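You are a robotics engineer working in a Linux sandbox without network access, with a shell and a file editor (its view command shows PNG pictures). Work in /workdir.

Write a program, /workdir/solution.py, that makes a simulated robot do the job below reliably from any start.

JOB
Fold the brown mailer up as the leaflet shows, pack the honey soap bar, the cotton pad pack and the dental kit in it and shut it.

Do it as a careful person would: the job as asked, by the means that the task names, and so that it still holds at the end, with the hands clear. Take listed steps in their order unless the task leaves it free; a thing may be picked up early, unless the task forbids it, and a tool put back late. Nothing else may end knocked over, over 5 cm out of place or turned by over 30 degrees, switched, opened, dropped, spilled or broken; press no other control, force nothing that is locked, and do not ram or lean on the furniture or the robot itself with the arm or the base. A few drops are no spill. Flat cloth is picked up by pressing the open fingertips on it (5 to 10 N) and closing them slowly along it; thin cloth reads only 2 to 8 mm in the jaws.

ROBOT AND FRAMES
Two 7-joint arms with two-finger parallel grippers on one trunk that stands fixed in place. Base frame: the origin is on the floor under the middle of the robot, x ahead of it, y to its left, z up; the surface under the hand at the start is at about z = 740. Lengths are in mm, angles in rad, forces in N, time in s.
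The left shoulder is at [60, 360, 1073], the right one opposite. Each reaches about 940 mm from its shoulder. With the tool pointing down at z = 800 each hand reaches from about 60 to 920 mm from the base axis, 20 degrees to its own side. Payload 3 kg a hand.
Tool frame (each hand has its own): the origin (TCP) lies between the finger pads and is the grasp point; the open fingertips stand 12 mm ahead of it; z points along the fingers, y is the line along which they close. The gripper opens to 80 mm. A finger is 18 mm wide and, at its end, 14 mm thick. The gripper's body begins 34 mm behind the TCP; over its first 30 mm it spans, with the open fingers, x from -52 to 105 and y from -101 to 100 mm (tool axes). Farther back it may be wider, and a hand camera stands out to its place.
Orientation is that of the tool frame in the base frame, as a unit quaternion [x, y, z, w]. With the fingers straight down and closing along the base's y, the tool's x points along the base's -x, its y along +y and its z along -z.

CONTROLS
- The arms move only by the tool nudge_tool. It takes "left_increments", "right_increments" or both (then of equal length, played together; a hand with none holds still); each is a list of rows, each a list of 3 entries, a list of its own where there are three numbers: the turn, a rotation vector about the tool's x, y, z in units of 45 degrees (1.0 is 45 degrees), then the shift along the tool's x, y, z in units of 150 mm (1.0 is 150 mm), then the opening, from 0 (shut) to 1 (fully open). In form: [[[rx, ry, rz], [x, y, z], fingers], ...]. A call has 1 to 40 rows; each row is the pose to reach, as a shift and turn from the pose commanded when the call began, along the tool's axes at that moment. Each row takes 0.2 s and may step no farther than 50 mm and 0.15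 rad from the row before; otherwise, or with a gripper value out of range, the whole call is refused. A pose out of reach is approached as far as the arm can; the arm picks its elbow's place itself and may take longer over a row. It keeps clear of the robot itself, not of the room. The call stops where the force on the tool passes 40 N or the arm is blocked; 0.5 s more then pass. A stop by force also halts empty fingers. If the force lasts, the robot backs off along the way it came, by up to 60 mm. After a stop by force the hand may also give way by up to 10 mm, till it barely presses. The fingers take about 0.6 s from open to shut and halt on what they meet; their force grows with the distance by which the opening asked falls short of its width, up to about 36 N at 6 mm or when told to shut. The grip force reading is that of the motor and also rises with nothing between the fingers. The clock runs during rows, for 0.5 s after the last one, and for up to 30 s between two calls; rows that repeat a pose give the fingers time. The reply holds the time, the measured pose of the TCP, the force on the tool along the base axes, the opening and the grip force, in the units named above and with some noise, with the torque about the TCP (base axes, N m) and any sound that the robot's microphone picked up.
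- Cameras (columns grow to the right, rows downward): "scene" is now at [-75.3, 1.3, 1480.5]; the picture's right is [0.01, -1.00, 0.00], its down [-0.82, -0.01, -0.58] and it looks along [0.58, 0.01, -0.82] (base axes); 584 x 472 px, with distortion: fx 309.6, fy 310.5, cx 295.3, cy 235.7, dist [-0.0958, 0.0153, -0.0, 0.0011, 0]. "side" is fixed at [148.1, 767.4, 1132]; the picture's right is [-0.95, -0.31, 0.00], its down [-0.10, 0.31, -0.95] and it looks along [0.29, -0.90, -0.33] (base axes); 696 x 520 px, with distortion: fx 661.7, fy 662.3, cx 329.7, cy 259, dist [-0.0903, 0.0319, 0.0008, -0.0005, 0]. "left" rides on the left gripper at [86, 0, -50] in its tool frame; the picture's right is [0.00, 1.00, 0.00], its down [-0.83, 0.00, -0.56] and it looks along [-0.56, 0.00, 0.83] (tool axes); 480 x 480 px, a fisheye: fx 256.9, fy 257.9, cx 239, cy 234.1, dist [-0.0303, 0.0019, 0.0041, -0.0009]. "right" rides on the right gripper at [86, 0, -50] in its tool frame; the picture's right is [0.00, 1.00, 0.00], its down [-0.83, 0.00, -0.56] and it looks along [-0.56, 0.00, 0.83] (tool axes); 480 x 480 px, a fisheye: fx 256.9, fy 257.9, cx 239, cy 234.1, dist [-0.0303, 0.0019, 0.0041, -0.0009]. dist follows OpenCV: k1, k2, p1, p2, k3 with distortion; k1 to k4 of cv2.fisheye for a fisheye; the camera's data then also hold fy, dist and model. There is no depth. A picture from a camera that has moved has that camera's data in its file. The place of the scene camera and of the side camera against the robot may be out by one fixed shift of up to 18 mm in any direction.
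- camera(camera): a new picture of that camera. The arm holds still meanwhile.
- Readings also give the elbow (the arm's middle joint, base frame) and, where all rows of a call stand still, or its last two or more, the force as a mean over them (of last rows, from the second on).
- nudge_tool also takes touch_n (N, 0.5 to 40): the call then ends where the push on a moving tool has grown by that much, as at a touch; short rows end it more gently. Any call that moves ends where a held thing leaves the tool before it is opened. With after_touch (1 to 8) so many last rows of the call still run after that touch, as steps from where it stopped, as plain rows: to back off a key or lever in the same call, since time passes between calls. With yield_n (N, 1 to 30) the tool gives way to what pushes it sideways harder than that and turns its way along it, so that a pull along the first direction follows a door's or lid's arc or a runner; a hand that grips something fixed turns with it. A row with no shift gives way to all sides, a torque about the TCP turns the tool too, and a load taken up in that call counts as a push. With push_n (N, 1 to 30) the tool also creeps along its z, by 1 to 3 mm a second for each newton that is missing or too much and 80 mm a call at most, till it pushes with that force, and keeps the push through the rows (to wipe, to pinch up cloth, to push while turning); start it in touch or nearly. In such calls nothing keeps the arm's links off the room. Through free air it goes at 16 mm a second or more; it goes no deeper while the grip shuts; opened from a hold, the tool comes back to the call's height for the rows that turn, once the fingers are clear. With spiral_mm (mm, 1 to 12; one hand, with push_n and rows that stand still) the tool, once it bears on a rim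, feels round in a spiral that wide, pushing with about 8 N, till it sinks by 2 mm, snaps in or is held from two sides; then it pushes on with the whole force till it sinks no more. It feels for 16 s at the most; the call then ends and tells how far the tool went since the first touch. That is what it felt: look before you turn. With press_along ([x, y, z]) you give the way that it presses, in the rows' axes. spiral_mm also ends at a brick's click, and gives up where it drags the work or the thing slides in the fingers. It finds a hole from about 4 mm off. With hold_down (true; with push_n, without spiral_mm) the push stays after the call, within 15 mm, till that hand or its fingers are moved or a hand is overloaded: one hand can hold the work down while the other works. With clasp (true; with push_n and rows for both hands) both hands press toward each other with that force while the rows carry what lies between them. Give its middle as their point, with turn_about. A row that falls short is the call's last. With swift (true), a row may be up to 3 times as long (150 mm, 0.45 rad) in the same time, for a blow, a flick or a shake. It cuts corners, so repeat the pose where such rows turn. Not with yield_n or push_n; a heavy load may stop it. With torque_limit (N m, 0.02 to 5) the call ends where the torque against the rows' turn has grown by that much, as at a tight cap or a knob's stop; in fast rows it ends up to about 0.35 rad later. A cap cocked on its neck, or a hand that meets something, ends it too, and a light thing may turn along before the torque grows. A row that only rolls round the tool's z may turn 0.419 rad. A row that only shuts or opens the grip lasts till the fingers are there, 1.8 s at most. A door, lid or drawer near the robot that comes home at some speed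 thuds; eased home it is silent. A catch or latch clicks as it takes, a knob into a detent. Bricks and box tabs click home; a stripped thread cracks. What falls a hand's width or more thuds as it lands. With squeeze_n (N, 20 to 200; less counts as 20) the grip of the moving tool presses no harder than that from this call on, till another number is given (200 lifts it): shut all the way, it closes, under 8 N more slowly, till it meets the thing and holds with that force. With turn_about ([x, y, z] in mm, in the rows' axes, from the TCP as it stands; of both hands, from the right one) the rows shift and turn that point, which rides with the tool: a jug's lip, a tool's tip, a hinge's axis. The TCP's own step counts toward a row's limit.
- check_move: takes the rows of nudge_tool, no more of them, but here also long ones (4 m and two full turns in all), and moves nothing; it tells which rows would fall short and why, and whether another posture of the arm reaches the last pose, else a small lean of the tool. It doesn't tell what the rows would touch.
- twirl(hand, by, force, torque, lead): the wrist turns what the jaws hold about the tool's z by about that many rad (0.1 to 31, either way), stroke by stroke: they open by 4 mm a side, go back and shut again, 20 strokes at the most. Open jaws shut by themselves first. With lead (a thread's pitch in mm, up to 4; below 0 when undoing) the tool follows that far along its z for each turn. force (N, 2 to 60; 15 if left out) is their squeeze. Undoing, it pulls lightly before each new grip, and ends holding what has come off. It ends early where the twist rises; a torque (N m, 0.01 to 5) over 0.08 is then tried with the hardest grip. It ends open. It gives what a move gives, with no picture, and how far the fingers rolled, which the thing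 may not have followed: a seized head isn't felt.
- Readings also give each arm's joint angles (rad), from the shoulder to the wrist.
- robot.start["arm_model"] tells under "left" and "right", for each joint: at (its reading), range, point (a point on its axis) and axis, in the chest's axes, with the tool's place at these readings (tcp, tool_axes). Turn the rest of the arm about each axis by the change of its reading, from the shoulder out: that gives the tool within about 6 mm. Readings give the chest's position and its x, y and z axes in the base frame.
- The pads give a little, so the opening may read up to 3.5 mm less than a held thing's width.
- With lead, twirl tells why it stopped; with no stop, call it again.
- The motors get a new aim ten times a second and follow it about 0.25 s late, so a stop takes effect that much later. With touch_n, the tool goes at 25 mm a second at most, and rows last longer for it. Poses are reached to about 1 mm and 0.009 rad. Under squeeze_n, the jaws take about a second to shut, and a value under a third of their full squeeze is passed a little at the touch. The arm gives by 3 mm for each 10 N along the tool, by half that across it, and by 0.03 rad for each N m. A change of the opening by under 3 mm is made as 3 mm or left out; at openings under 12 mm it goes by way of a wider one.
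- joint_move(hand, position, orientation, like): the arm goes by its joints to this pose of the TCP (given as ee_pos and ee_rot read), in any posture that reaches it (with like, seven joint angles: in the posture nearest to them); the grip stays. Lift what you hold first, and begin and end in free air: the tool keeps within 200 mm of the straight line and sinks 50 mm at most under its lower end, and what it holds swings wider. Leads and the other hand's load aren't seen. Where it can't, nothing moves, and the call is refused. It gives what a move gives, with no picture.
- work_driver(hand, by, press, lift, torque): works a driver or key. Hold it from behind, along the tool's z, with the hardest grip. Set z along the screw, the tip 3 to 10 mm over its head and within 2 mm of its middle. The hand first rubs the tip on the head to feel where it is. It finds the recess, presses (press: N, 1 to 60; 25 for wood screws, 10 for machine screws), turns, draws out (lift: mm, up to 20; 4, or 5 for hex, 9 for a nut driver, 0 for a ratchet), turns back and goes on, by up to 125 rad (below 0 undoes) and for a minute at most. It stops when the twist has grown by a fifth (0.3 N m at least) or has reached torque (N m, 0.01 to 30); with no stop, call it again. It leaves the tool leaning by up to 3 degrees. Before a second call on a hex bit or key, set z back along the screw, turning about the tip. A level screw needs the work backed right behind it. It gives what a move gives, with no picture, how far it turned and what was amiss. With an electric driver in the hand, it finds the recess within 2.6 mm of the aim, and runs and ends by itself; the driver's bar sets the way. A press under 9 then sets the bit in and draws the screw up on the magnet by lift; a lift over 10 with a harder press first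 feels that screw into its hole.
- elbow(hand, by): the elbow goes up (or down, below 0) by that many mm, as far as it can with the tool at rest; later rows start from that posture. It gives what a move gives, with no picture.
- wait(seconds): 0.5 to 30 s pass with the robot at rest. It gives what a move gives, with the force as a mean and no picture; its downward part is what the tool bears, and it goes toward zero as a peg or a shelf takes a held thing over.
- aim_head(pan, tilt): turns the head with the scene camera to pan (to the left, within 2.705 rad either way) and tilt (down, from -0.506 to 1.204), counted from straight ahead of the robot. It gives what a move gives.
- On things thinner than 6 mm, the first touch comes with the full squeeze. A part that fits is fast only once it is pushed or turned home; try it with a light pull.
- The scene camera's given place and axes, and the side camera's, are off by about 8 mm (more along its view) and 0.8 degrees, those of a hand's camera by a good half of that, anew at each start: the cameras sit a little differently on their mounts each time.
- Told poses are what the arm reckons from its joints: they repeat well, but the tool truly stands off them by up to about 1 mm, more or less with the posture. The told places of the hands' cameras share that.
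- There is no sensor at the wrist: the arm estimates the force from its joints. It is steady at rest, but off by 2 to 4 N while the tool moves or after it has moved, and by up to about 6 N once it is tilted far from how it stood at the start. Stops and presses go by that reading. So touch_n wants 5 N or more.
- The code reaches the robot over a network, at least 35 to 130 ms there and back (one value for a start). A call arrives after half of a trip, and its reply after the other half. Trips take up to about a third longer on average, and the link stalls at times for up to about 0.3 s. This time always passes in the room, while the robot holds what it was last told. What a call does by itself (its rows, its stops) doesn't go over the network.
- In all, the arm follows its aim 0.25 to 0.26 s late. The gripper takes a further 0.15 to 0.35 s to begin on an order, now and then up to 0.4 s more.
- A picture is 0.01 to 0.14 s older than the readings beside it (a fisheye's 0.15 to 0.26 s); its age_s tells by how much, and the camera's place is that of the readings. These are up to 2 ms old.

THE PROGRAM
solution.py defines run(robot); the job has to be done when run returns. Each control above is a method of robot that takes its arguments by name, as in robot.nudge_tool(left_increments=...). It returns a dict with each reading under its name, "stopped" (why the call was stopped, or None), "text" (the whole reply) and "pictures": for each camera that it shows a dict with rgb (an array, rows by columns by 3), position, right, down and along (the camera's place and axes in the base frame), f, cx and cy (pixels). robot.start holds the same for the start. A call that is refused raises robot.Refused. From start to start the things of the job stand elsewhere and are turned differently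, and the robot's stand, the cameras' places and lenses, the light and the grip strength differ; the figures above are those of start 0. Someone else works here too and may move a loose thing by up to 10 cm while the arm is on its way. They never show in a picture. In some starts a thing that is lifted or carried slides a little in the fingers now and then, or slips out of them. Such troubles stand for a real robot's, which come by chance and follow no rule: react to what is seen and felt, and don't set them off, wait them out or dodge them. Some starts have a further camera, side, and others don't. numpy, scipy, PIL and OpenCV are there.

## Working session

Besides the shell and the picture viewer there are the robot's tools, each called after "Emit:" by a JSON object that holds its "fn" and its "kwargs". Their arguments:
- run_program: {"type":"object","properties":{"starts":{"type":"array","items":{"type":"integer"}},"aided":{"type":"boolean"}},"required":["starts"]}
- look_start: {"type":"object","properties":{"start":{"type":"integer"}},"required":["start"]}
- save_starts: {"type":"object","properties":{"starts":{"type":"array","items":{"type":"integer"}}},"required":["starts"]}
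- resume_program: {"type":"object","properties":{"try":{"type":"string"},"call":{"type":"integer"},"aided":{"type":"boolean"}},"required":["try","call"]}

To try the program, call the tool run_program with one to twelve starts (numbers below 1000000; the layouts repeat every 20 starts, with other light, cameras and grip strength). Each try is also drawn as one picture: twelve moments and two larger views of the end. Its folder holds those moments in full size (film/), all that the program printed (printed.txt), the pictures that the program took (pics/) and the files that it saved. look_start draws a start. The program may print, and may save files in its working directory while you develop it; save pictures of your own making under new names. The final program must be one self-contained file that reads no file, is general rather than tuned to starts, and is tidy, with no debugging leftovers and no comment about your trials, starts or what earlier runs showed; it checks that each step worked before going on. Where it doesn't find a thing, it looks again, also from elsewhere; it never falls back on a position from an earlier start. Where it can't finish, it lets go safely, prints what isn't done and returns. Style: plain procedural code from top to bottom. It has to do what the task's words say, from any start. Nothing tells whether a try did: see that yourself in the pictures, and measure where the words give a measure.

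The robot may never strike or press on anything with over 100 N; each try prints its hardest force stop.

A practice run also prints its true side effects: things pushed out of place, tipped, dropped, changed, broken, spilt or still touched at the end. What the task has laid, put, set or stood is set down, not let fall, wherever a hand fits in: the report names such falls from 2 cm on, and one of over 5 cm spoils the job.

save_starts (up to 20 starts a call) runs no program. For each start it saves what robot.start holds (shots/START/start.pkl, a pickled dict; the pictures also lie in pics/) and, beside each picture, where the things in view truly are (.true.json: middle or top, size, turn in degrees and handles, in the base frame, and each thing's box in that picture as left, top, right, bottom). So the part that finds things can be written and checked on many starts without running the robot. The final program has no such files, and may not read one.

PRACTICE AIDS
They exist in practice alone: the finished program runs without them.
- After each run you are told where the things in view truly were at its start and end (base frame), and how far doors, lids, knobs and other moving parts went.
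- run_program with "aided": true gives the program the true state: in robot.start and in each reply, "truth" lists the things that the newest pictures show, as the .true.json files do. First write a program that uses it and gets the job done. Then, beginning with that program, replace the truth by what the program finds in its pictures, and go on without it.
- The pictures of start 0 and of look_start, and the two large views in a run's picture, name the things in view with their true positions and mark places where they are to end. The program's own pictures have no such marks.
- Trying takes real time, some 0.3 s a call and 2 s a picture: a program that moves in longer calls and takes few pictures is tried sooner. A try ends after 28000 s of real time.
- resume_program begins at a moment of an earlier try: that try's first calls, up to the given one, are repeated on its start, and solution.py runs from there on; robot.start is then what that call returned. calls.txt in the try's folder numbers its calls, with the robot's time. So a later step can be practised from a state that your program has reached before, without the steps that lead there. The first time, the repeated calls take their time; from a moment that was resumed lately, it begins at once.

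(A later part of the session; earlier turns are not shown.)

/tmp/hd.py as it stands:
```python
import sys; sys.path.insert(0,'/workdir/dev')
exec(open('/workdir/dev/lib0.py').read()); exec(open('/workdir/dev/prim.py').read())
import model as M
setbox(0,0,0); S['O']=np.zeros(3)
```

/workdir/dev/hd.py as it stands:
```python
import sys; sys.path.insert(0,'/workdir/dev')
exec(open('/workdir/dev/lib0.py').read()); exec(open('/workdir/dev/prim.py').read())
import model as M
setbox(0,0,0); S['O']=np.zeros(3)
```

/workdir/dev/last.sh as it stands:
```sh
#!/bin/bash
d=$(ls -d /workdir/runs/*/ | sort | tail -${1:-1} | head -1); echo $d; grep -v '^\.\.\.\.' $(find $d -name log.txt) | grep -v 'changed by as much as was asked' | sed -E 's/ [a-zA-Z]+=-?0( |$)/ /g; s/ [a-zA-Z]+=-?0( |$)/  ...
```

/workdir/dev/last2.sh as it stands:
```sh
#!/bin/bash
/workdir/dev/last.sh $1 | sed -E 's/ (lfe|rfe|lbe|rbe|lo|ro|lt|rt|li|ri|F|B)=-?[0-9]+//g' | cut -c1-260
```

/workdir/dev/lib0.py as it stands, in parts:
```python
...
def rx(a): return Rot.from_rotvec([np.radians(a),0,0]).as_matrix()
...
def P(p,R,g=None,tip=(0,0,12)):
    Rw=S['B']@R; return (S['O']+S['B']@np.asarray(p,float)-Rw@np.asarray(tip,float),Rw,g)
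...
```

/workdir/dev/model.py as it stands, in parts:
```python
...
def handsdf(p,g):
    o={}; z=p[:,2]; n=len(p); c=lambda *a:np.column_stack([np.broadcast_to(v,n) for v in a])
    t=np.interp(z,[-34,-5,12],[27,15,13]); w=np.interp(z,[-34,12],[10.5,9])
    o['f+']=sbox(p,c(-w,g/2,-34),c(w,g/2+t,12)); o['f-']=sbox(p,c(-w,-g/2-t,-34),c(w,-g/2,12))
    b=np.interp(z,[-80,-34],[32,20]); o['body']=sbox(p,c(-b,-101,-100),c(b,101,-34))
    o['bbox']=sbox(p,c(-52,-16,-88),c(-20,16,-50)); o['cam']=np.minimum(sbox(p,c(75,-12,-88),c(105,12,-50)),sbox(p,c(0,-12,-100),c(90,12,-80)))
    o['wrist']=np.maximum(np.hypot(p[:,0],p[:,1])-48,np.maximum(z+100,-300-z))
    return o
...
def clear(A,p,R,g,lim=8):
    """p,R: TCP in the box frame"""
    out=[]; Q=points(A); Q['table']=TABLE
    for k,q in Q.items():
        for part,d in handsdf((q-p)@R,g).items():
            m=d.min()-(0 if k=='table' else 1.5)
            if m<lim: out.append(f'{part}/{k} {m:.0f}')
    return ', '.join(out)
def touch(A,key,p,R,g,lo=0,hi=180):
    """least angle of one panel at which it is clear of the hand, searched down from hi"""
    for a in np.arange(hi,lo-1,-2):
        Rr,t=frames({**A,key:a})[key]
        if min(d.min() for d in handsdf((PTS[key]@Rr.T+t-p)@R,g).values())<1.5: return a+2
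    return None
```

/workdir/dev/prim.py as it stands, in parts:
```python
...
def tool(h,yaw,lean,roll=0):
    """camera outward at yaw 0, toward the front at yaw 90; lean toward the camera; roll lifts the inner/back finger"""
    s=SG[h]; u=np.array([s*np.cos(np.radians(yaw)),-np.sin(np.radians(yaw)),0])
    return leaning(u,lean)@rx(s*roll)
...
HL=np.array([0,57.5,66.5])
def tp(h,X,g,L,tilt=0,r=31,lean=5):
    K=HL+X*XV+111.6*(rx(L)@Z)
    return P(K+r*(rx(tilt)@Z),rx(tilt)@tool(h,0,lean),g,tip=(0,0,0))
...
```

Emit:
{"fn": "resume_program", "kwargs": {"try": "053_start18", "call": 176, "aided": true}}

```text
start 18: the program ran to its end; ended at 698 s after 80 calls; force stops 1, the hardest at 51 N; side effects: welcome box front is still touched; welcome box flap is still touched; picture: runs/056_start18/film.png
truly, at the start (base frame, mm): brown mailer middle [505.0, -161.0, 741.0], turned -86.0 degrees; honey soap bar middle [500.0, 195.0, 753.0], turned -99.0 degrees; brown mailer inside top [509.0, -160.0, 743.0], turned -86.0 degrees; cotton pad pack middle [578.0, 167.0, 752.0], turned -106.0 degrees; dental kit middle [648.0, 143.0, 752.0], turned -112.0 degrees; brown mailer right back ear middle [603.0, -274.0, 741.0], turned to 0.0 degrees (shut 90.0, open 0.0); brown mailer right outer wall middle [515.0, -291.0, 741.0], turned to -0.0 degrees (shut 90.0, open 0.0); brown mailer right wall top middle [518.0, -327.0, 741.0], turned to 0.0 degrees (shut 90.0, open 0.0); brown mailer back wall middle [595.0, -154.0, 741.0], turned to -0.0 degrees (shut 90.0, open 0.0); brown mailer right inner wall middle [520.0, -362.0, 741.0], turned to 0.0 degrees (shut 90.0, open 0.0); brown mailer right lid wing middle [692.0, -258.0, 741.0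], turned to 0.0 degrees (shut 90.0, open 0.0); brown mailer right front ear middle [426.0, -288.0, 741.0], turned to -0.0 degrees (shut 90.0, open 0.0); welcome goods tray middle [571.0, 170.0, 744.0], turned -109.0 degrees; brown mailer lid middle [683.0, -147.0, 741.0], turned to -0.0 degrees (shut 90.0, open 0.0); brown mailer front wall middle [415.0, -168.0, 741.0], turned to 0.0 degrees (shut 90.0, open 0.0); brown mailer left back ear middle [584.0, -34.0, 741.0], turned to 0.0 degrees (shut 90.0, open 0.0)
truly, at the end (base frame, mm): brown mailer middle [408.0, -113.0, 768.0], turned -90.0 degrees; honey soap bar middle [444.0, -78.0, 761.0], turned -90.0 degrees; brown mailer inside top [413.0, -113.0, 767.0], turned -90.0 degrees; cotton pad pack middle [442.0, -155.0, 761.0], turned -90.0 degrees; dental kit middle [415.0, -111.0, 784.0], turned -91.0 degrees; brown mailer tuck flap middle [415.0, -113.0, 894.0], turned to 71.0 degrees (shut 90.0, open 0.0); brown mailer lid middle [468.0, -113.0, 847.0], turned to 57.0 degrees (shut 90.0, open 0.0); brown mailer front wall middle [373.0, -113.0, 823.0], turned to 91.2 degrees (shut 90.0, open 0.0); brown mailer right lid wing middle [446.0, -200.0, 837.0], turned to 89.7 degrees (shut 90.0, open 0.0); brown mailer right wall top middle [439.0, -208.0, 826.0], turned to 81.8 degrees (shut 90.0, open 0.0); brown mailer right inner wall middle [424.0, -204.0, 798.0], turned to 97.5 degrees (shut 90.0, open 0.0); brown mailer left lid wing middle [447.0, -27.0, 837.0], turned to 93.1 degrees (shut 90.0, open 0.0); brown mailer back wall middle [476.0, -113.0, 769.0], turned to 86.9 degrees (shut 90.0, open 0.0); brown mailer right outer wall middle [423.0, -212.0, 797.0], turned to 89.6 degrees (shut 90.0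, open 0.0); brown mailer left wall top middle [439.0, -18.0, 826.0], turned to 84.1 degrees (shut 90.0, open 0.0); brown mailer left inner wall middle [424.0, -22.0, 798.0], turned to 95.3 degrees (shut 90.0, open 0.0)
truly, parts that move: brown mailer right back ear turns from 90 (shut) to 0 (open) degrees: 0 at the start, 0 to 0 on the way, 0 at the end; brown mailer right outer wall turns from 90 (shut) to 0 (open) degrees: -0 at the start, -0 to 89.6 on the way, 89.6 at the end; brown mailer right wall top turns from 90 (shut) to 0 (open) degrees: 0 at the start, 0 to 81.8 on the way, 81.8 at the end; brown mailer back wall turns from 90 (shut) to 0 (open) degrees: -0 at the start, -0 to 91.2 on the way, 86.9 at the end; brown mailer right inner wall turns from 90 (shut) to 0 (open) degrees: 0 at the start, 0 to 97.5 on the way, 97.5 at the end; brown mailer right lid wing turns from 90 (shut) to 0 (open) degrees: 0 at the start, 0 to 150.4 on the way, 89.7 at the end; brown mailer right front ear turns from 90 (shut) to 0 (open) degrees: -0 at the start, -0 to -0 on the way, -0 at the end; brown mailer lid turns from 90 (shut) to 0 (open) degrees: -0 at the start, -62.3 to 59.9 on the way, 57 at the end
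```

```bash
cd /workdir; dev/last2.sh | tail -n +5 | sed -E 's/ q\[[^]]*\]//g'
```

```text
top |l [-56.5 -57.4 34.7] e[-0. 1.2 3.5] 0.4d F[0.4 2.1 5.1] w3 |r [45. 156.2 132.8] e[0.1 1.9 2.6] 0.3d F[0. 1.2 5.5] w3 L=-62 T=80 rw=1 M[447, -116, 741] y-85 t0
rest |r [45. 123.4 174.2] e[-0. -0.3 1. ] 0.2d F[1.5 -0.9 1.4] w3 L=-36 T=45 rw=1 M[447, -116, 742] y-85 t0
open |r [45.1 124.3 174.1] e[0.1 0.6 0.9] 0.2d F[1.2 -1. 1.3] w70 L=-36 T=45 rw=1 M[446, -116, 742] y-85 t0
letgo |l [-56.3 -61. 114.4] e[-0.4 0.5 -0.7] 0.2d F[0.7 1.5 -2.1] w56 L=-35 T=45 rw=1 M[445, -116, 741] y-85 t0
 pic scene T=45 rw=1 M[445, -116, 741] y-85 t0
MARK
down |l [-33.3 17.8 24.4] e[-0.3 0.8 -0.6] 0.3d F[0.2 0.5 -1.1] w66 L=-35 M[445, -116, 741] y-85 t0
[471.0, -80.0, 764.0]
open |l [-33.4 17.9 24.3] e[-0.4 0.9 -0.7] 0.3d F[0. 0.4 -0.9] w72 L=-35 M[445, -114, 741] y-86 t0
[-34.2 27.5 12. ] -86.0 0 L=-35 T=45 rw=1 M[445, -114, 741] y-86 t0
down |l [34.4 17.3 26.9] e[-0.5 0.3 1.9] 0.5d F[0.2 -1.9 4.9] w56 L=-35 rw=1 M[445, -114, 741] y-86 t0
[476.0, -146.0, 767.0]
open |l [34.7 17.1 27.3] e[-0.2 0. 2.3] 0.5d F[1.2 -0.6 -0.4] w63 L=-35 rw=1 M[445, -113, 741] y-86 t0
[36.1 28.6 11. ] -86.0 0 L=-35 T=45 rw=1 M[445, -113, 741] y-86 t0
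down |l [-38.1 -9.8 43.7] e[-0.2 1.1 0.7] 0.6d F[-0.6 2.5 2.3] w27 L=-35 M[445, -113, 741] y-86 t0
[437.0, -114.0, 776.0]
open |l [-39.1 -10.3 42.2] e[-1.1 0.6 -0.8] 0.5d F[2.2 2.6 0.3] w34 L=-35 M[444, -113, 741] y-86 t0
[-0.6 -8. 19. ] -86.0 44 L=-35 T=45 rw=1 M[444, -113, 741] y-86 t0
 pic scene T=45 rw=1 M[444, -113, 741] y-86 t0
-35.0 44.9
at |l [62.9 118.3 176. ] e[-0. -0. -0.7] 0.5d F[0.1 1. -0.8] w70 |r [126.9 85.1 137.3] e[-0.1 -0.2 0.5] 0.2d F[2. 0.2 -1.9] w80 L=-35 T=45 rw=1 M[444, -113, 741] y-86 t0
held |l [62.9 118.3 176.2] e[-0. -0. -0.5] 0.5d F[0.4 1.3 -1. ] w3 L=-34 T=45 rw=1 M[443, -113, 742] y-86 t0
3 |r [108.2 39.7 169.6] e[0.2 1. 0.1] 0.3d F[3.3 3.7 -2.5] w80 L=-34 T=44 rw=61 M[444, -112, 742] y-86 t0
dwell |l [58.9 122.8 174.6] e[-4.1 4.5 -2.1] 0.8d F[-5.3 8.7 -2. ] w3 |r [39.9 45.1 165.9] e[1.9 -1.4 1.8] 0.5d F[6.8 -7.8 2.9] w80 L=-36 T=46 rw=150 M[446, -107, 742] y-86 t0
rest |r [229.9 24.2 180.4] e[-0.1 0.3 0.6] 0.3d F[0.2 1.4 -2.2] w80 L=-34 T=44 rw=90 M[444, -112, 742] y-86 t0
free |l [-59.2 102.9 264. ] e[-0.2 -0. -0.3] 0.2d F[1.6 1.4 -2.5] w70 L=-34 T=44 rw=90 M[444, -112, 741] y-86 t0
at |l [-127.4 85.5 136.8] e[-0.4 0.2 0.1] 0.2d F[0.1 -0.6 -2.4] w80 |r [-62.8 119. 177.6] e[0.2 0.7 0.9] 0.1d F[-0.2 -0.6 0.5] w71 L=-34 T=44 rw=90 M[444, -112, 741] y-86 t0
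held |r [-62.8 118.9 177.8] e[0.2 0.6 1.1] 0.1d F[-0.4 -0.6 0.6] w3 L=-34 T=45 rw=90 M[445, -112, 741] y-86 t0
3 |l [-109.6 39.3 168.9] e[-1.6 0.6 -0.5] 0.4d F[-1.5 1.3 -3.8] w80 L=-34 T=44 lw=60 rw=90 M[445, -113, 742] y-86 t0
dwell |l [-39.8 45.1 163.7] e[-1.8 -1.4 -0.3] 0.6d F[-5.2 -5.7 -1.1] w80 |r [-60.4 120.7 177.9] e[2.6 2.4 1.2] 0.8d F[6.4 5.8 0.1] w3 L=-34 T=44 lw=156 rw=90 M[449, -116, 741] y-85 t0
rest |l [-230.6 24.2 179.9] e[-0.6 0.3 0.2] 0.3d F[1.8 -0.3 -1.3] w80 L=-34 T=44 lw=93 rw=90 M[445, -112, 742] y-86 t0
free |r [59.1 103.4 265.4] e[0.1 0.5 1.1] 0.1d F[-0.9 -2.8 0.2] w70 L=-34 T=44 lw=93 rw=90 M[445, -112, 741] y-86 t0
 pic scene T=44 lw=93 rw=90 M[445, -112, 741] y-86 t0
MARK
-34.3 44.5
above |l [-26.1 -68.1 38.9] e[-1.1 0.9 -0.6] 0.3d F[2.2 1. -1.6] w69 |r [14.9 118.2 177.6] e[-0.1 0.7 0.9] 0.3d F[-0.4 -0.2 0.4] w80 L=-34 T=44 lw=93 rw=90 M[445, -112, 741] y-86 t0
press0.2 |r [15. 109.2 160.1] e[0. 0.9 1.4] 0.2d F[0.1 0.5 2.6] w80 L=-39 T=62 lw=93 rw=90 M[445, -112, 741] y-86 t0
press0.5 |r [15.4 95.6 146.3] e[0.5 1.1 1.7] 0.4d F[1. 1.1 2.8] w80 L=-40 T=85 lw=93 rw=90 M[445, -112, 741] y-86 t0
press0.8 |r [14.7 85. 136.6] e[-0.3 4. 5.9] 0.5d F[-0.7 7.6 9.3] w80 L=-42 T=98 lw=93 rw=90 M[441, -111, 741] y-86 t0
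press1 |r [15. 72.7 123.3] e[0.1 1. 1.9] 0.3d F[1.9 -0.6 2.2] w80 L=-37 T=114 lw=93 rw=90 M[442, -111, 742] y-86 t0
dwell |l [-25.8 -68.4 38.7] e[-0.8 0.6 -0.8] 0.3d F[1.4 1.3 -1.3] w69 |r [15. 72.8 123.3] e[0.1 1.1 1.9] 0.3d F[1.6 -0.4 1.9] w80 L=-37 T=114 lw=93 rw=90 M[442, -111, 742] y-86 t0
L-15 |l [-25.8 -68.2 38.7] e[-0.8 0.8 -0.8] 0.3d F[1.5 1.8 -1.1] w69 |r [15.3 47.6 131.2] e[0.3 0.6 1.2] 0.2d F[2.1 -0.7 1.2] w80 L=-22 T=106 lw=93 rw=90 M[442, -111, 741] y-86 t0
L0 |l [-25.8 -68.3 38.6] e[-0.7 0.7 -0.9] 0.3d F[1.6 1.6 -1. ] w69 |r [14.7 19.4 134.2] e[-0.3 0.4 1.1] 0.2d F[-0.4 -1.1 0.4] w80 L=-4 T=92 lw=93 rw=90 M[442, -111, 741] y-86 t0
L15 |l [-25.8 -68.4 38.7] e[-0.8 0.6 -0.8] 0.3d F[1.4 1.1 -1.2] w69 |r [15.1 3.4 131.6] e[0.2 0.9 2.3] 0.4d F[1.7 -0.8 4.8] w80 L=9 T=80 lw=93 rw=90 M[442, -112, 741] y-87 t0
L25 |l [-25.8 -68.4 38.7] e[-0.8 0.6 -0.8] 0.3d F[1.3 1.1 -1.2] w69 |r [14.7 -4.6 127.9] e[-0.3 1.9 5.3] 1.0d F[0.8 -1.7 12.2] w80 L=16 T=74 lw=93 rw=90 M[442, -112, 741] y-87 t0
alone |r [14.4 -5. 127.4] e[-0.5 1.6 4.8] 0.9d F[2.1 -1.6 11.5] w80 L=18 T=72 lw=93 rw=90 M[442, -112, 742] y-87 t0
(30, 75, 80) |r [14.4 -17.5 132.8] e[-0.6 1.2 0.6] 0.2d F[0.5 0.5 0.3] w80 L=15 T=70 lw=93 rw=90 M[429, -113, 741] y-88 t0
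(38, 88, 80) |r [14.4 -34.7 138.2] e[-0.6 0.8 1.4] 0.2d F[-0. -0.4 0.2] w80 L=12 T=69 lw=93 rw=90 M[410, -114, 741] y-90 t0
(46, 90, 80) |r [15.1 -46.1 131.1] e[0.1 0.1 1. ] 0.2d F[0.7 1.5 1.1] w80 L=17 T=68 lw=93 rw=90 M[403, -114, 741] y-90 t0
(46, 90, 56) |r [14.9 -33.4 132. ] e[-0.1 0.8 1.9] 0.3d F[0.8 -0.8 4.8] w57 L=7 T=82 lw=93 rw=90 M[393, -114, 741] y-91 t0
(49, 72, 60) |r [15.5 -21.6 121.4] e[0.5 3.8 6.5] 2.1d F[3.5 2.3 15.9] w64 L=42 T=73 lw=93 rw=90 M[398, -114, 764] y-91 t23
(52, 54, 68) |r [14.8 -16.8 110.2] e[-0.1 1.4 9.3] 0.4d F[3.7 -6.4 26.8] w72 L=60 T=73 lw=93 rw=90 M[406, -113, 769] y-90 t28
NOTE stopped in row 3 (right hand): the force on the tool passed its limit at 51 N (the readings are from after the stop); the commanded pose is now the measured one
run
 try: main(robot)
 ~~~~^^^^^^^
 File "solution.py", line 373, in main
 presstuck(L,T); swing(); enter()
 ~~~~~^^
 File "solution.py", line 362, in enter
 go(right=[fingers(*k)]*2,step=4); sh(str(k),R)
 ~~^^^^^^^^^^^^^^^^^^^^^^^^^^^^^^
 File "solution.py", line 65, in go
 if not soft and not ('touch_n' in kw and 'as much as' in r['text']): raise Stop(r['stopped'])
 ^^^^^^^^^^^^^^^^^^^^^^^^
<run_path>.Stop: stopped in row 3 (right hand): the force on the tool passed its limit at 51 N (the readings are from after the stop); the commanded pose is now the measured one

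end |l [-331.4 -39.7 220.2] e[-1.4 0.2 0.2] 0.4d F[0.1 1.4 -2.5] w49 |r [14.8 -13.6 112.3] e[0. 0. 0.] 0.0d F[4. -5.7 13.7] w80 L=57 T=71 lw=93 rw=90 M[408, -113, 768] y-90 t28
```

```bash
cd /workdir
cat > /tmp/t.py <<'E'
exec(open('/workdir/dev/hd.py').read())
G=np.array([(x,y,z) for x in np.arange(-52,106,4) for y in np.arange(-101,102,4) for z in np.arange(-200,13,4)],float)
def hpts(g):
    d=np.min(list(M.handsdf(G,g).values()),0); return G[(d<=0)&(d>-5)]
H80=hpts(80)
def hh(a,b):
    Q=H80@a[1].T+a[0]; o=M.handsdf((Q-b[0])@b[1],b[2]); k=min(o,key=lambda k:o[k].min()); return k,round(o[k].min())
A0=dict(F=89,B=89,lfe=90,rfe=90,lbe=90,rbe=90,lo=90,ro=90,lt=84,rt=84,li=96,ri=96)
for L,tilt,z,psi,X,hx,Y in ((-35,10,140,16,49,62,31),(-43,9,140,16,49,62,31),(-43,0,128,8,49,62,30),(-43,0,128,8,49,50,30),(-43,-8,128,8,49,55,30),(-43,-8,126,4,49,55,30),(-43,0,126,4,52,50,30)):
    a=P(HL+rx(L)@(np.array([X,Y,z])-HL),rx(L)@tool('right',psi,78),80,tip=(0,-40,12)); b=tp('left',hx,3,L,tilt)
    A={**A0,'L':L,'T':tilt-L}; w=M.touch(A,'rw',*a,hi=179)
    print(L,tilt,z,psi,hx,hh(a,b),w,M.clear({**A,'rw':w},*a))
E
python3 /tmp/t.py; grep -n "" runs/056_start18/calls.txt | sed -n '218,246p' | tr '\n' ';'
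```

```text
-35 10 140 16 62 ('body', -11) 159 f-/rw 0
-43 9 140 16 62 ('body', -17) 159 f-/rw 0
-43 0 128 8 62 ('body', 1) 159 body/L 6, f-/rw 0, body/rw 6
-43 0 128 8 50 ('body', 12) 159 body/L 6, f-/rw 0, body/rw 6
-43 -8 128 8 55 ('body', 19) 159 body/L 6, f-/rw 0, body/rw 6
-43 -8 126 4 55 ('body', 23) 159 f-/L 7, body/L 4, f-/rw 0, body/rw 4
-43 0 126 4 50 ('body', 19) 159 f-/L 8, body/L 7, f-/rw 1, body/rw 7
218:218 571.2 s nudge_tool;219:219 573.8 s nudge_tool;220:220 576.8 s nudge_tool;221:221 580.6 s nudge_tool;222:222 593.1 s wait;223:223 597.3 s nudge_tool;224:224 599.5 s nudge_tool;225:225 601.6 s nudge_tool;226:226 606.1 s nudge_tool;227:227 608.5 s nudge_tool;228:228 613.0 s nudge_tool;229:229 615.4 s nudge_tool;230:230 618.4 s nudge_tool;231:231 622.8 s nudge_tool;232:232 635.4 s wait;233:233 639.5 s nudge_tool;234:234 641.5 s nudge_tool;235:235 643.7 s nudge_tool;236:236 648.1 s nudge_tool;237:237 651.6 s nudge_tool;238:238 651.7 s camera;239:239 656.4 s nudge_tool;240:240 658.2 s nudge_tool;241:241 660.0 s nudge_tool;242:242 661.5 s nudge_tool;243:243 662.9 s nudge_tool;244:244 675.5 s wait;245:245 677.0 s nudge_tool;246:246 678.6 s nudge_tool;
```

```bash
cd /workdir; ls dev runs | head -100
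```

```text
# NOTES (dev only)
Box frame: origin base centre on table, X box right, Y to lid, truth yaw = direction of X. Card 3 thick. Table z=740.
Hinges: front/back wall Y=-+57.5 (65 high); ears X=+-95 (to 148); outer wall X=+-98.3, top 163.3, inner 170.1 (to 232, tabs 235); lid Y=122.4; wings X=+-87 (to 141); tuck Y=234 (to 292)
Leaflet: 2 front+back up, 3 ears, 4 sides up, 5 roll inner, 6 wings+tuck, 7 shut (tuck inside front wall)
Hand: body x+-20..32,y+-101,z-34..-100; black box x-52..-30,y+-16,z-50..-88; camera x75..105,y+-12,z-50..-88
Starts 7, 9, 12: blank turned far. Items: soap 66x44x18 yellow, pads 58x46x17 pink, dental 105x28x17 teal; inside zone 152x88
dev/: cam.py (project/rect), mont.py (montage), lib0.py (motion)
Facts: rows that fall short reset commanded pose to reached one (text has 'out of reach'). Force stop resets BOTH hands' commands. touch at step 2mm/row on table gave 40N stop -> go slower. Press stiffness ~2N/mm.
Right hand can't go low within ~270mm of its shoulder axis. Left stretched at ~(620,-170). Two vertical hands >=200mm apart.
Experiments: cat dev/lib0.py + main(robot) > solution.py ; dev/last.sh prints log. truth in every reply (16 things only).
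Run 007: friction lift of flat edge WORKS (closed vertical finger side face, tip z~1, preload>=2mm; lateral stiffness 2.3N/mm) but holder must press the BASE panel itself (else weakest crease bends). push_n+hold_down holds well. touch step .7mm/row, touch_n 5 OK.
Ideas: gripping a raised panel & turning about its hinge needs no holder (table reacts). Side wall roll: pinch double wall to click. Tuck flap must be >=106deg to enter. Dental kit along X needs lid bent back (test range).
dev:
cam.py
exp010.py
geom_truth.py
hd.py
kin.py
last.sh
last2.sh
lib0.py
main_exp.py
mk.sh
model.py
mont.py
prim.py

runs:
002_start0
003_start0
004_start18
005_start10
006_start10
007_start10
008_start10
009_start9
010_start9
011_start9
012_start9
013_start9
014_start9
015_start9
016_start9
017_start9
018_start9
019_start9
020_start9
021_start9
022_start9
023_start9
024_start9
025_start9
026_start9
027_start9
028_start9
029_start9
030_start9
031_start9
032_start18
033_start18
034_start18
035_start18
036_start18
037_start18
038_start18
039_start18
040_start18
041_start18
042_start18
043_start18
044_start18
045_start18
046_start18
047_start18
048_start18
049_start18
050_start18
051_start18
052_start18
053_start18
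054_start18
055_start18
056_start18
```

```bash
cd /workdir; cat dev/lib0.py; cat dev/mk.sh; cat dev/last2.sh
```

```text
import numpy as np, cv2, time, pickle
from scipy.spatial.transform import Rotation as Rot
np.set_printoptions(precision=1, suppress=True, linewidth=200)
HANDS=('left','right')
S={}
def init(robot):
    S['robot']=robot; S['last']=robot.start; S['cmd']={}; S['grip']={}
    for h in HANDS:
        S['cmd'][h]=measured(h); S['grip'][h]=robot.start[h+'_gripper_width']
def measured(h):
    r=S['last']; return np.array(r[h+'_ee_pos'],float), Rot.from_quat(r[h+'_ee_rot']).as_matrix()
def unit(v):
    v=np.asarray(v,float); return v/np.linalg.norm(v)
def frame(z,x):
    z=unit(z); x=np.asarray(x,float); x=unit(x-z*(x@z)); return np.column_stack([x,np.cross(z,x),z])
def rz(a): return Rot.from_rotvec([0,0,np.radians(a)]).as_matrix()
def rx(a): return Rot.from_rotvec([np.radians(a),0,0]).as_matrix()
def ry(a): return Rot.from_rotvec([0,np.radians(a),0]).as_matrix()
DOWN=frame([0,0,-1],[-1,0,0])
class Stop(Exception): pass
FLAT=frame([0,0,-1],[1,0,0]); AZMID={'left':82.,'right':255.}
def split(h,R):
    ax=np.cross([0,0,-1.],R[:,2]); n=np.linalg.norm(ax); sw=ax/max(n,1e-9)*np.arctan2(n,-R[2,2])
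    x=Rot.from_rotvec(-sw).apply(R[:,0]); m=AZMID[h]
    return np.r_[sw[:2],np.radians((np.degrees(np.arctan2(x[1],x[0]))-m+180)%360-180+m)]
def join(v): return Rot.from_rotvec([v[0],v[1],0]).as_matrix()@rz(np.degrees(v[2]))@FLAT
def go(step=45,turn=0.14,soft=False,**kw):
    """left=[(p,R,grip),...], right=[...] equal length"""
    ways={h:kw.pop(h) for h in HANDS if h in kw}
    ways={h:(w if isinstance(w,list) else [w]) for h,w in ways.items()}
    n=max(len(w) for w in ways.values())
    cur={h:(*S['cmd'][h],S['grip'][h]) for h in ways}
    rows={h:[] for h in ways}
    for i in range(n):
        nxt={}
        for h,w in ways.items():
            t=tuple(w[min(i,len(w)-1)])+(None,None)
            nxt[h]=tuple(cur[h][k] if t[k] is None else t[k] for k in range(3))
        v0={h:split(h,cur[h][1]) for h in ways}; rv={h:split(h,nxt[h][1])-v0[h] for h in ways}
        m=max(1,*[int(np.ceil(max(np.linalg.norm(nxt[h][0]-cur[h][0])/step,(np.linalg.norm(rv[h][:2])+abs(rv[h][2]))/turn)-1e-6)) for h in ways])
        fr=[k/m for k in range(1,m+1)]
        big=max(max(np.linalg.norm(nxt[h][0]-cur[h][0]),200*np.linalg.norm(rv[h])) for h in ways)/m
        if i==n-1 and big>12: fr=fr[:-1]+[1-q/m for q in (0.45,0.17,0.04,0)]
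        for h in ways:
            for s in fr:
                rows[h].append((cur[h][0]+(np.asarray(nxt[h][0],float)-cur[h][0])*s,join(v0[h]+rv[h]*s),cur[h][2]+(nxt[h][2]-cur[h][2])*s))
            cur[h]=rows[h][-1]
    N=len(next(iter(rows.values())))
    for a in range(0,N,40):
        args={}
        for h in ways:
            p0,R0=S['cmd'][h]
            args[h+'_increments']=[[list(map(float,Rot.from_matrix(R0.T@R).as_rotvec()/(np.pi/4))),list(map(float,R0.T@(p-p0)/150)),float(np.clip(g/80,0,1))] for p,R,g in rows[h][a:a+40]]
        r=S['last']=S['robot'].nudge_tool(**args,**kw)
        for h in ways:
            p,R,g=rows[h][min(a+40,N)-1]
            S['grip'][h]=g
            short=np.linalg.norm(measured(h)[0]-p)>12 or Rot.from_matrix(measured(h)[1].T@R).magnitude()>0.08
            if short and not r['stopped']: print('SHORT',h,measured(h)[0]-p,Rot.from_matrix(measured(h)[1].T@R).magnitude(),r[h+'_joint angles'])
            S['cmd'][h]=measured(h) if (short or r['stopped'] or 'push_n' in kw or 'yield_n' in kw) else (p,R)
        for l in r['text'].split('\n'):
            if not l.startswith(('clock','left_','right_','chest','head','left joints','right joints','stops so')) and (l.startswith('heard') or l[30:90] not in S.setdefault('seen',set())):
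                print('NOTE',l); S.setdefault('seen',set()).add(l[30:90] if 'as much as' in l else '')
        if r['stopped']:
            if not soft and not ('touch_n' in kw and 'as much as' in r['text']): raise Stop(r['stopped'])
            break
        if short and not soft and 'push_n' not in kw: raise Stop('short')
    return r
def show(tag=''):
    r=S['last']
    print(tag,'t=%.1f'%r['clock'],*[f"| {h[0]} {np.array(r[h+'_ee_pos'])} err {measured(h)[0]-S['cmd'][h][0]} {np.degrees(Rot.from_matrix(measured(h)[1].T@S['cmd'][h][1]).magnitude()):.1f}d F {np.array(r[h+'_wrist_force'])} w {r[h+'_gripper_width']} g {r[h+'_grip_force']}" for h in HANDS])
TR={}
SHORT={'front wall':'F','back wall':'B','lid':'L','tuck flap':'T','left front ear':'lfe','right front ear':'rfe','left back ear':'lbe','right back ear':'rbe','left outer wall':'lo','left wall top':'lt','left inner wall':'li','right outer wall':'ro','right wall top':'rt','right inner wall':'ri','left lid wing':'lw','right lid wing':'rw'}
def truth(r=None):
    r=r or S['last']; T={t['name']:t for t in r.get('truth',[])}; TR.update(T)
    s=' '.join(f"{v}={T['brown mailer '+k]['now']:.0f}" for k,v in SHORT.items() if 'brown mailer '+k in T)
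    m=T.get('brown mailer')
    return s+(f" M{[int(v) for v in m['centre']]} y{m['yaw']:.0f} t{m['tilt']}" if m else '')
def pic(c):
    r=S['robot'].camera(camera=c); print('  pic',c,truth(r)); return r['pictures'][c]
def setbox(x,y,yaw):
    S['O']=np.array([x,y,740.]); S['B']=rz(yaw)
def P(p,R,g=None,tip=(0,0,12)):
    Rw=S['B']@R; return (S['O']+S['B']@np.asarray(p,float)-Rw@np.asarray(tip,float),Rw,g)
def inbox(h,tip=(0,0,12)):
    p,R=measured(h); return S['B'].T@(p+R@np.asarray(tip,float)-S['O'])
def sh(tag='',hs=HANDS):
    r=S['last']
    print(tag,*[f"|{h[0]} {inbox(h)} e{S['B'].T@(measured(h)[0]-S['cmd'][h][0])} {np.degrees(Rot.from_matrix(measured(h)[1].T@S['cmd'][h][1]).magnitude()):.1f}d F{S['B'].T@np.array(r[h+'_wrist_force'])} w{r[h+'_gripper_width']:.0f} q{np.array(r[h+'_joint angles'])[[2,4,5,6]]}" for h in hs],truth())
def rel(h,d,g=None):
    p,R=S['cmd'][h]; return (p+S['B']@np.asarray(d,float),R,g)
def run(robot):
    import sys, traceback
    init(robot); out=sys.stdout; sys.stdout=open('log.txt','w')
    try: main(robot)
    except Exception: print(traceback.format_exc()[-700:]); sh('end')
    sys.stdout.close(); sys.stdout=out
#!/bin/bash
# usage: dev/mk.sh < main.py
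cat > /workdir/dev/main_exp.py
cat /workdir/dev/lib0.py /workdir/dev/prim.py /workdir/dev/main_exp.py > /workdir/solution.py
python3 -m py_compile /workdir/solution.py
#!/bin/bash
/workdir/dev/last.sh $1 | sed -E 's/ (lfe|rfe|lbe|rbe|lo|ro|lt|rt|li|ri|F|B)=-?[0-9]+//g' | cut -c1-260
```

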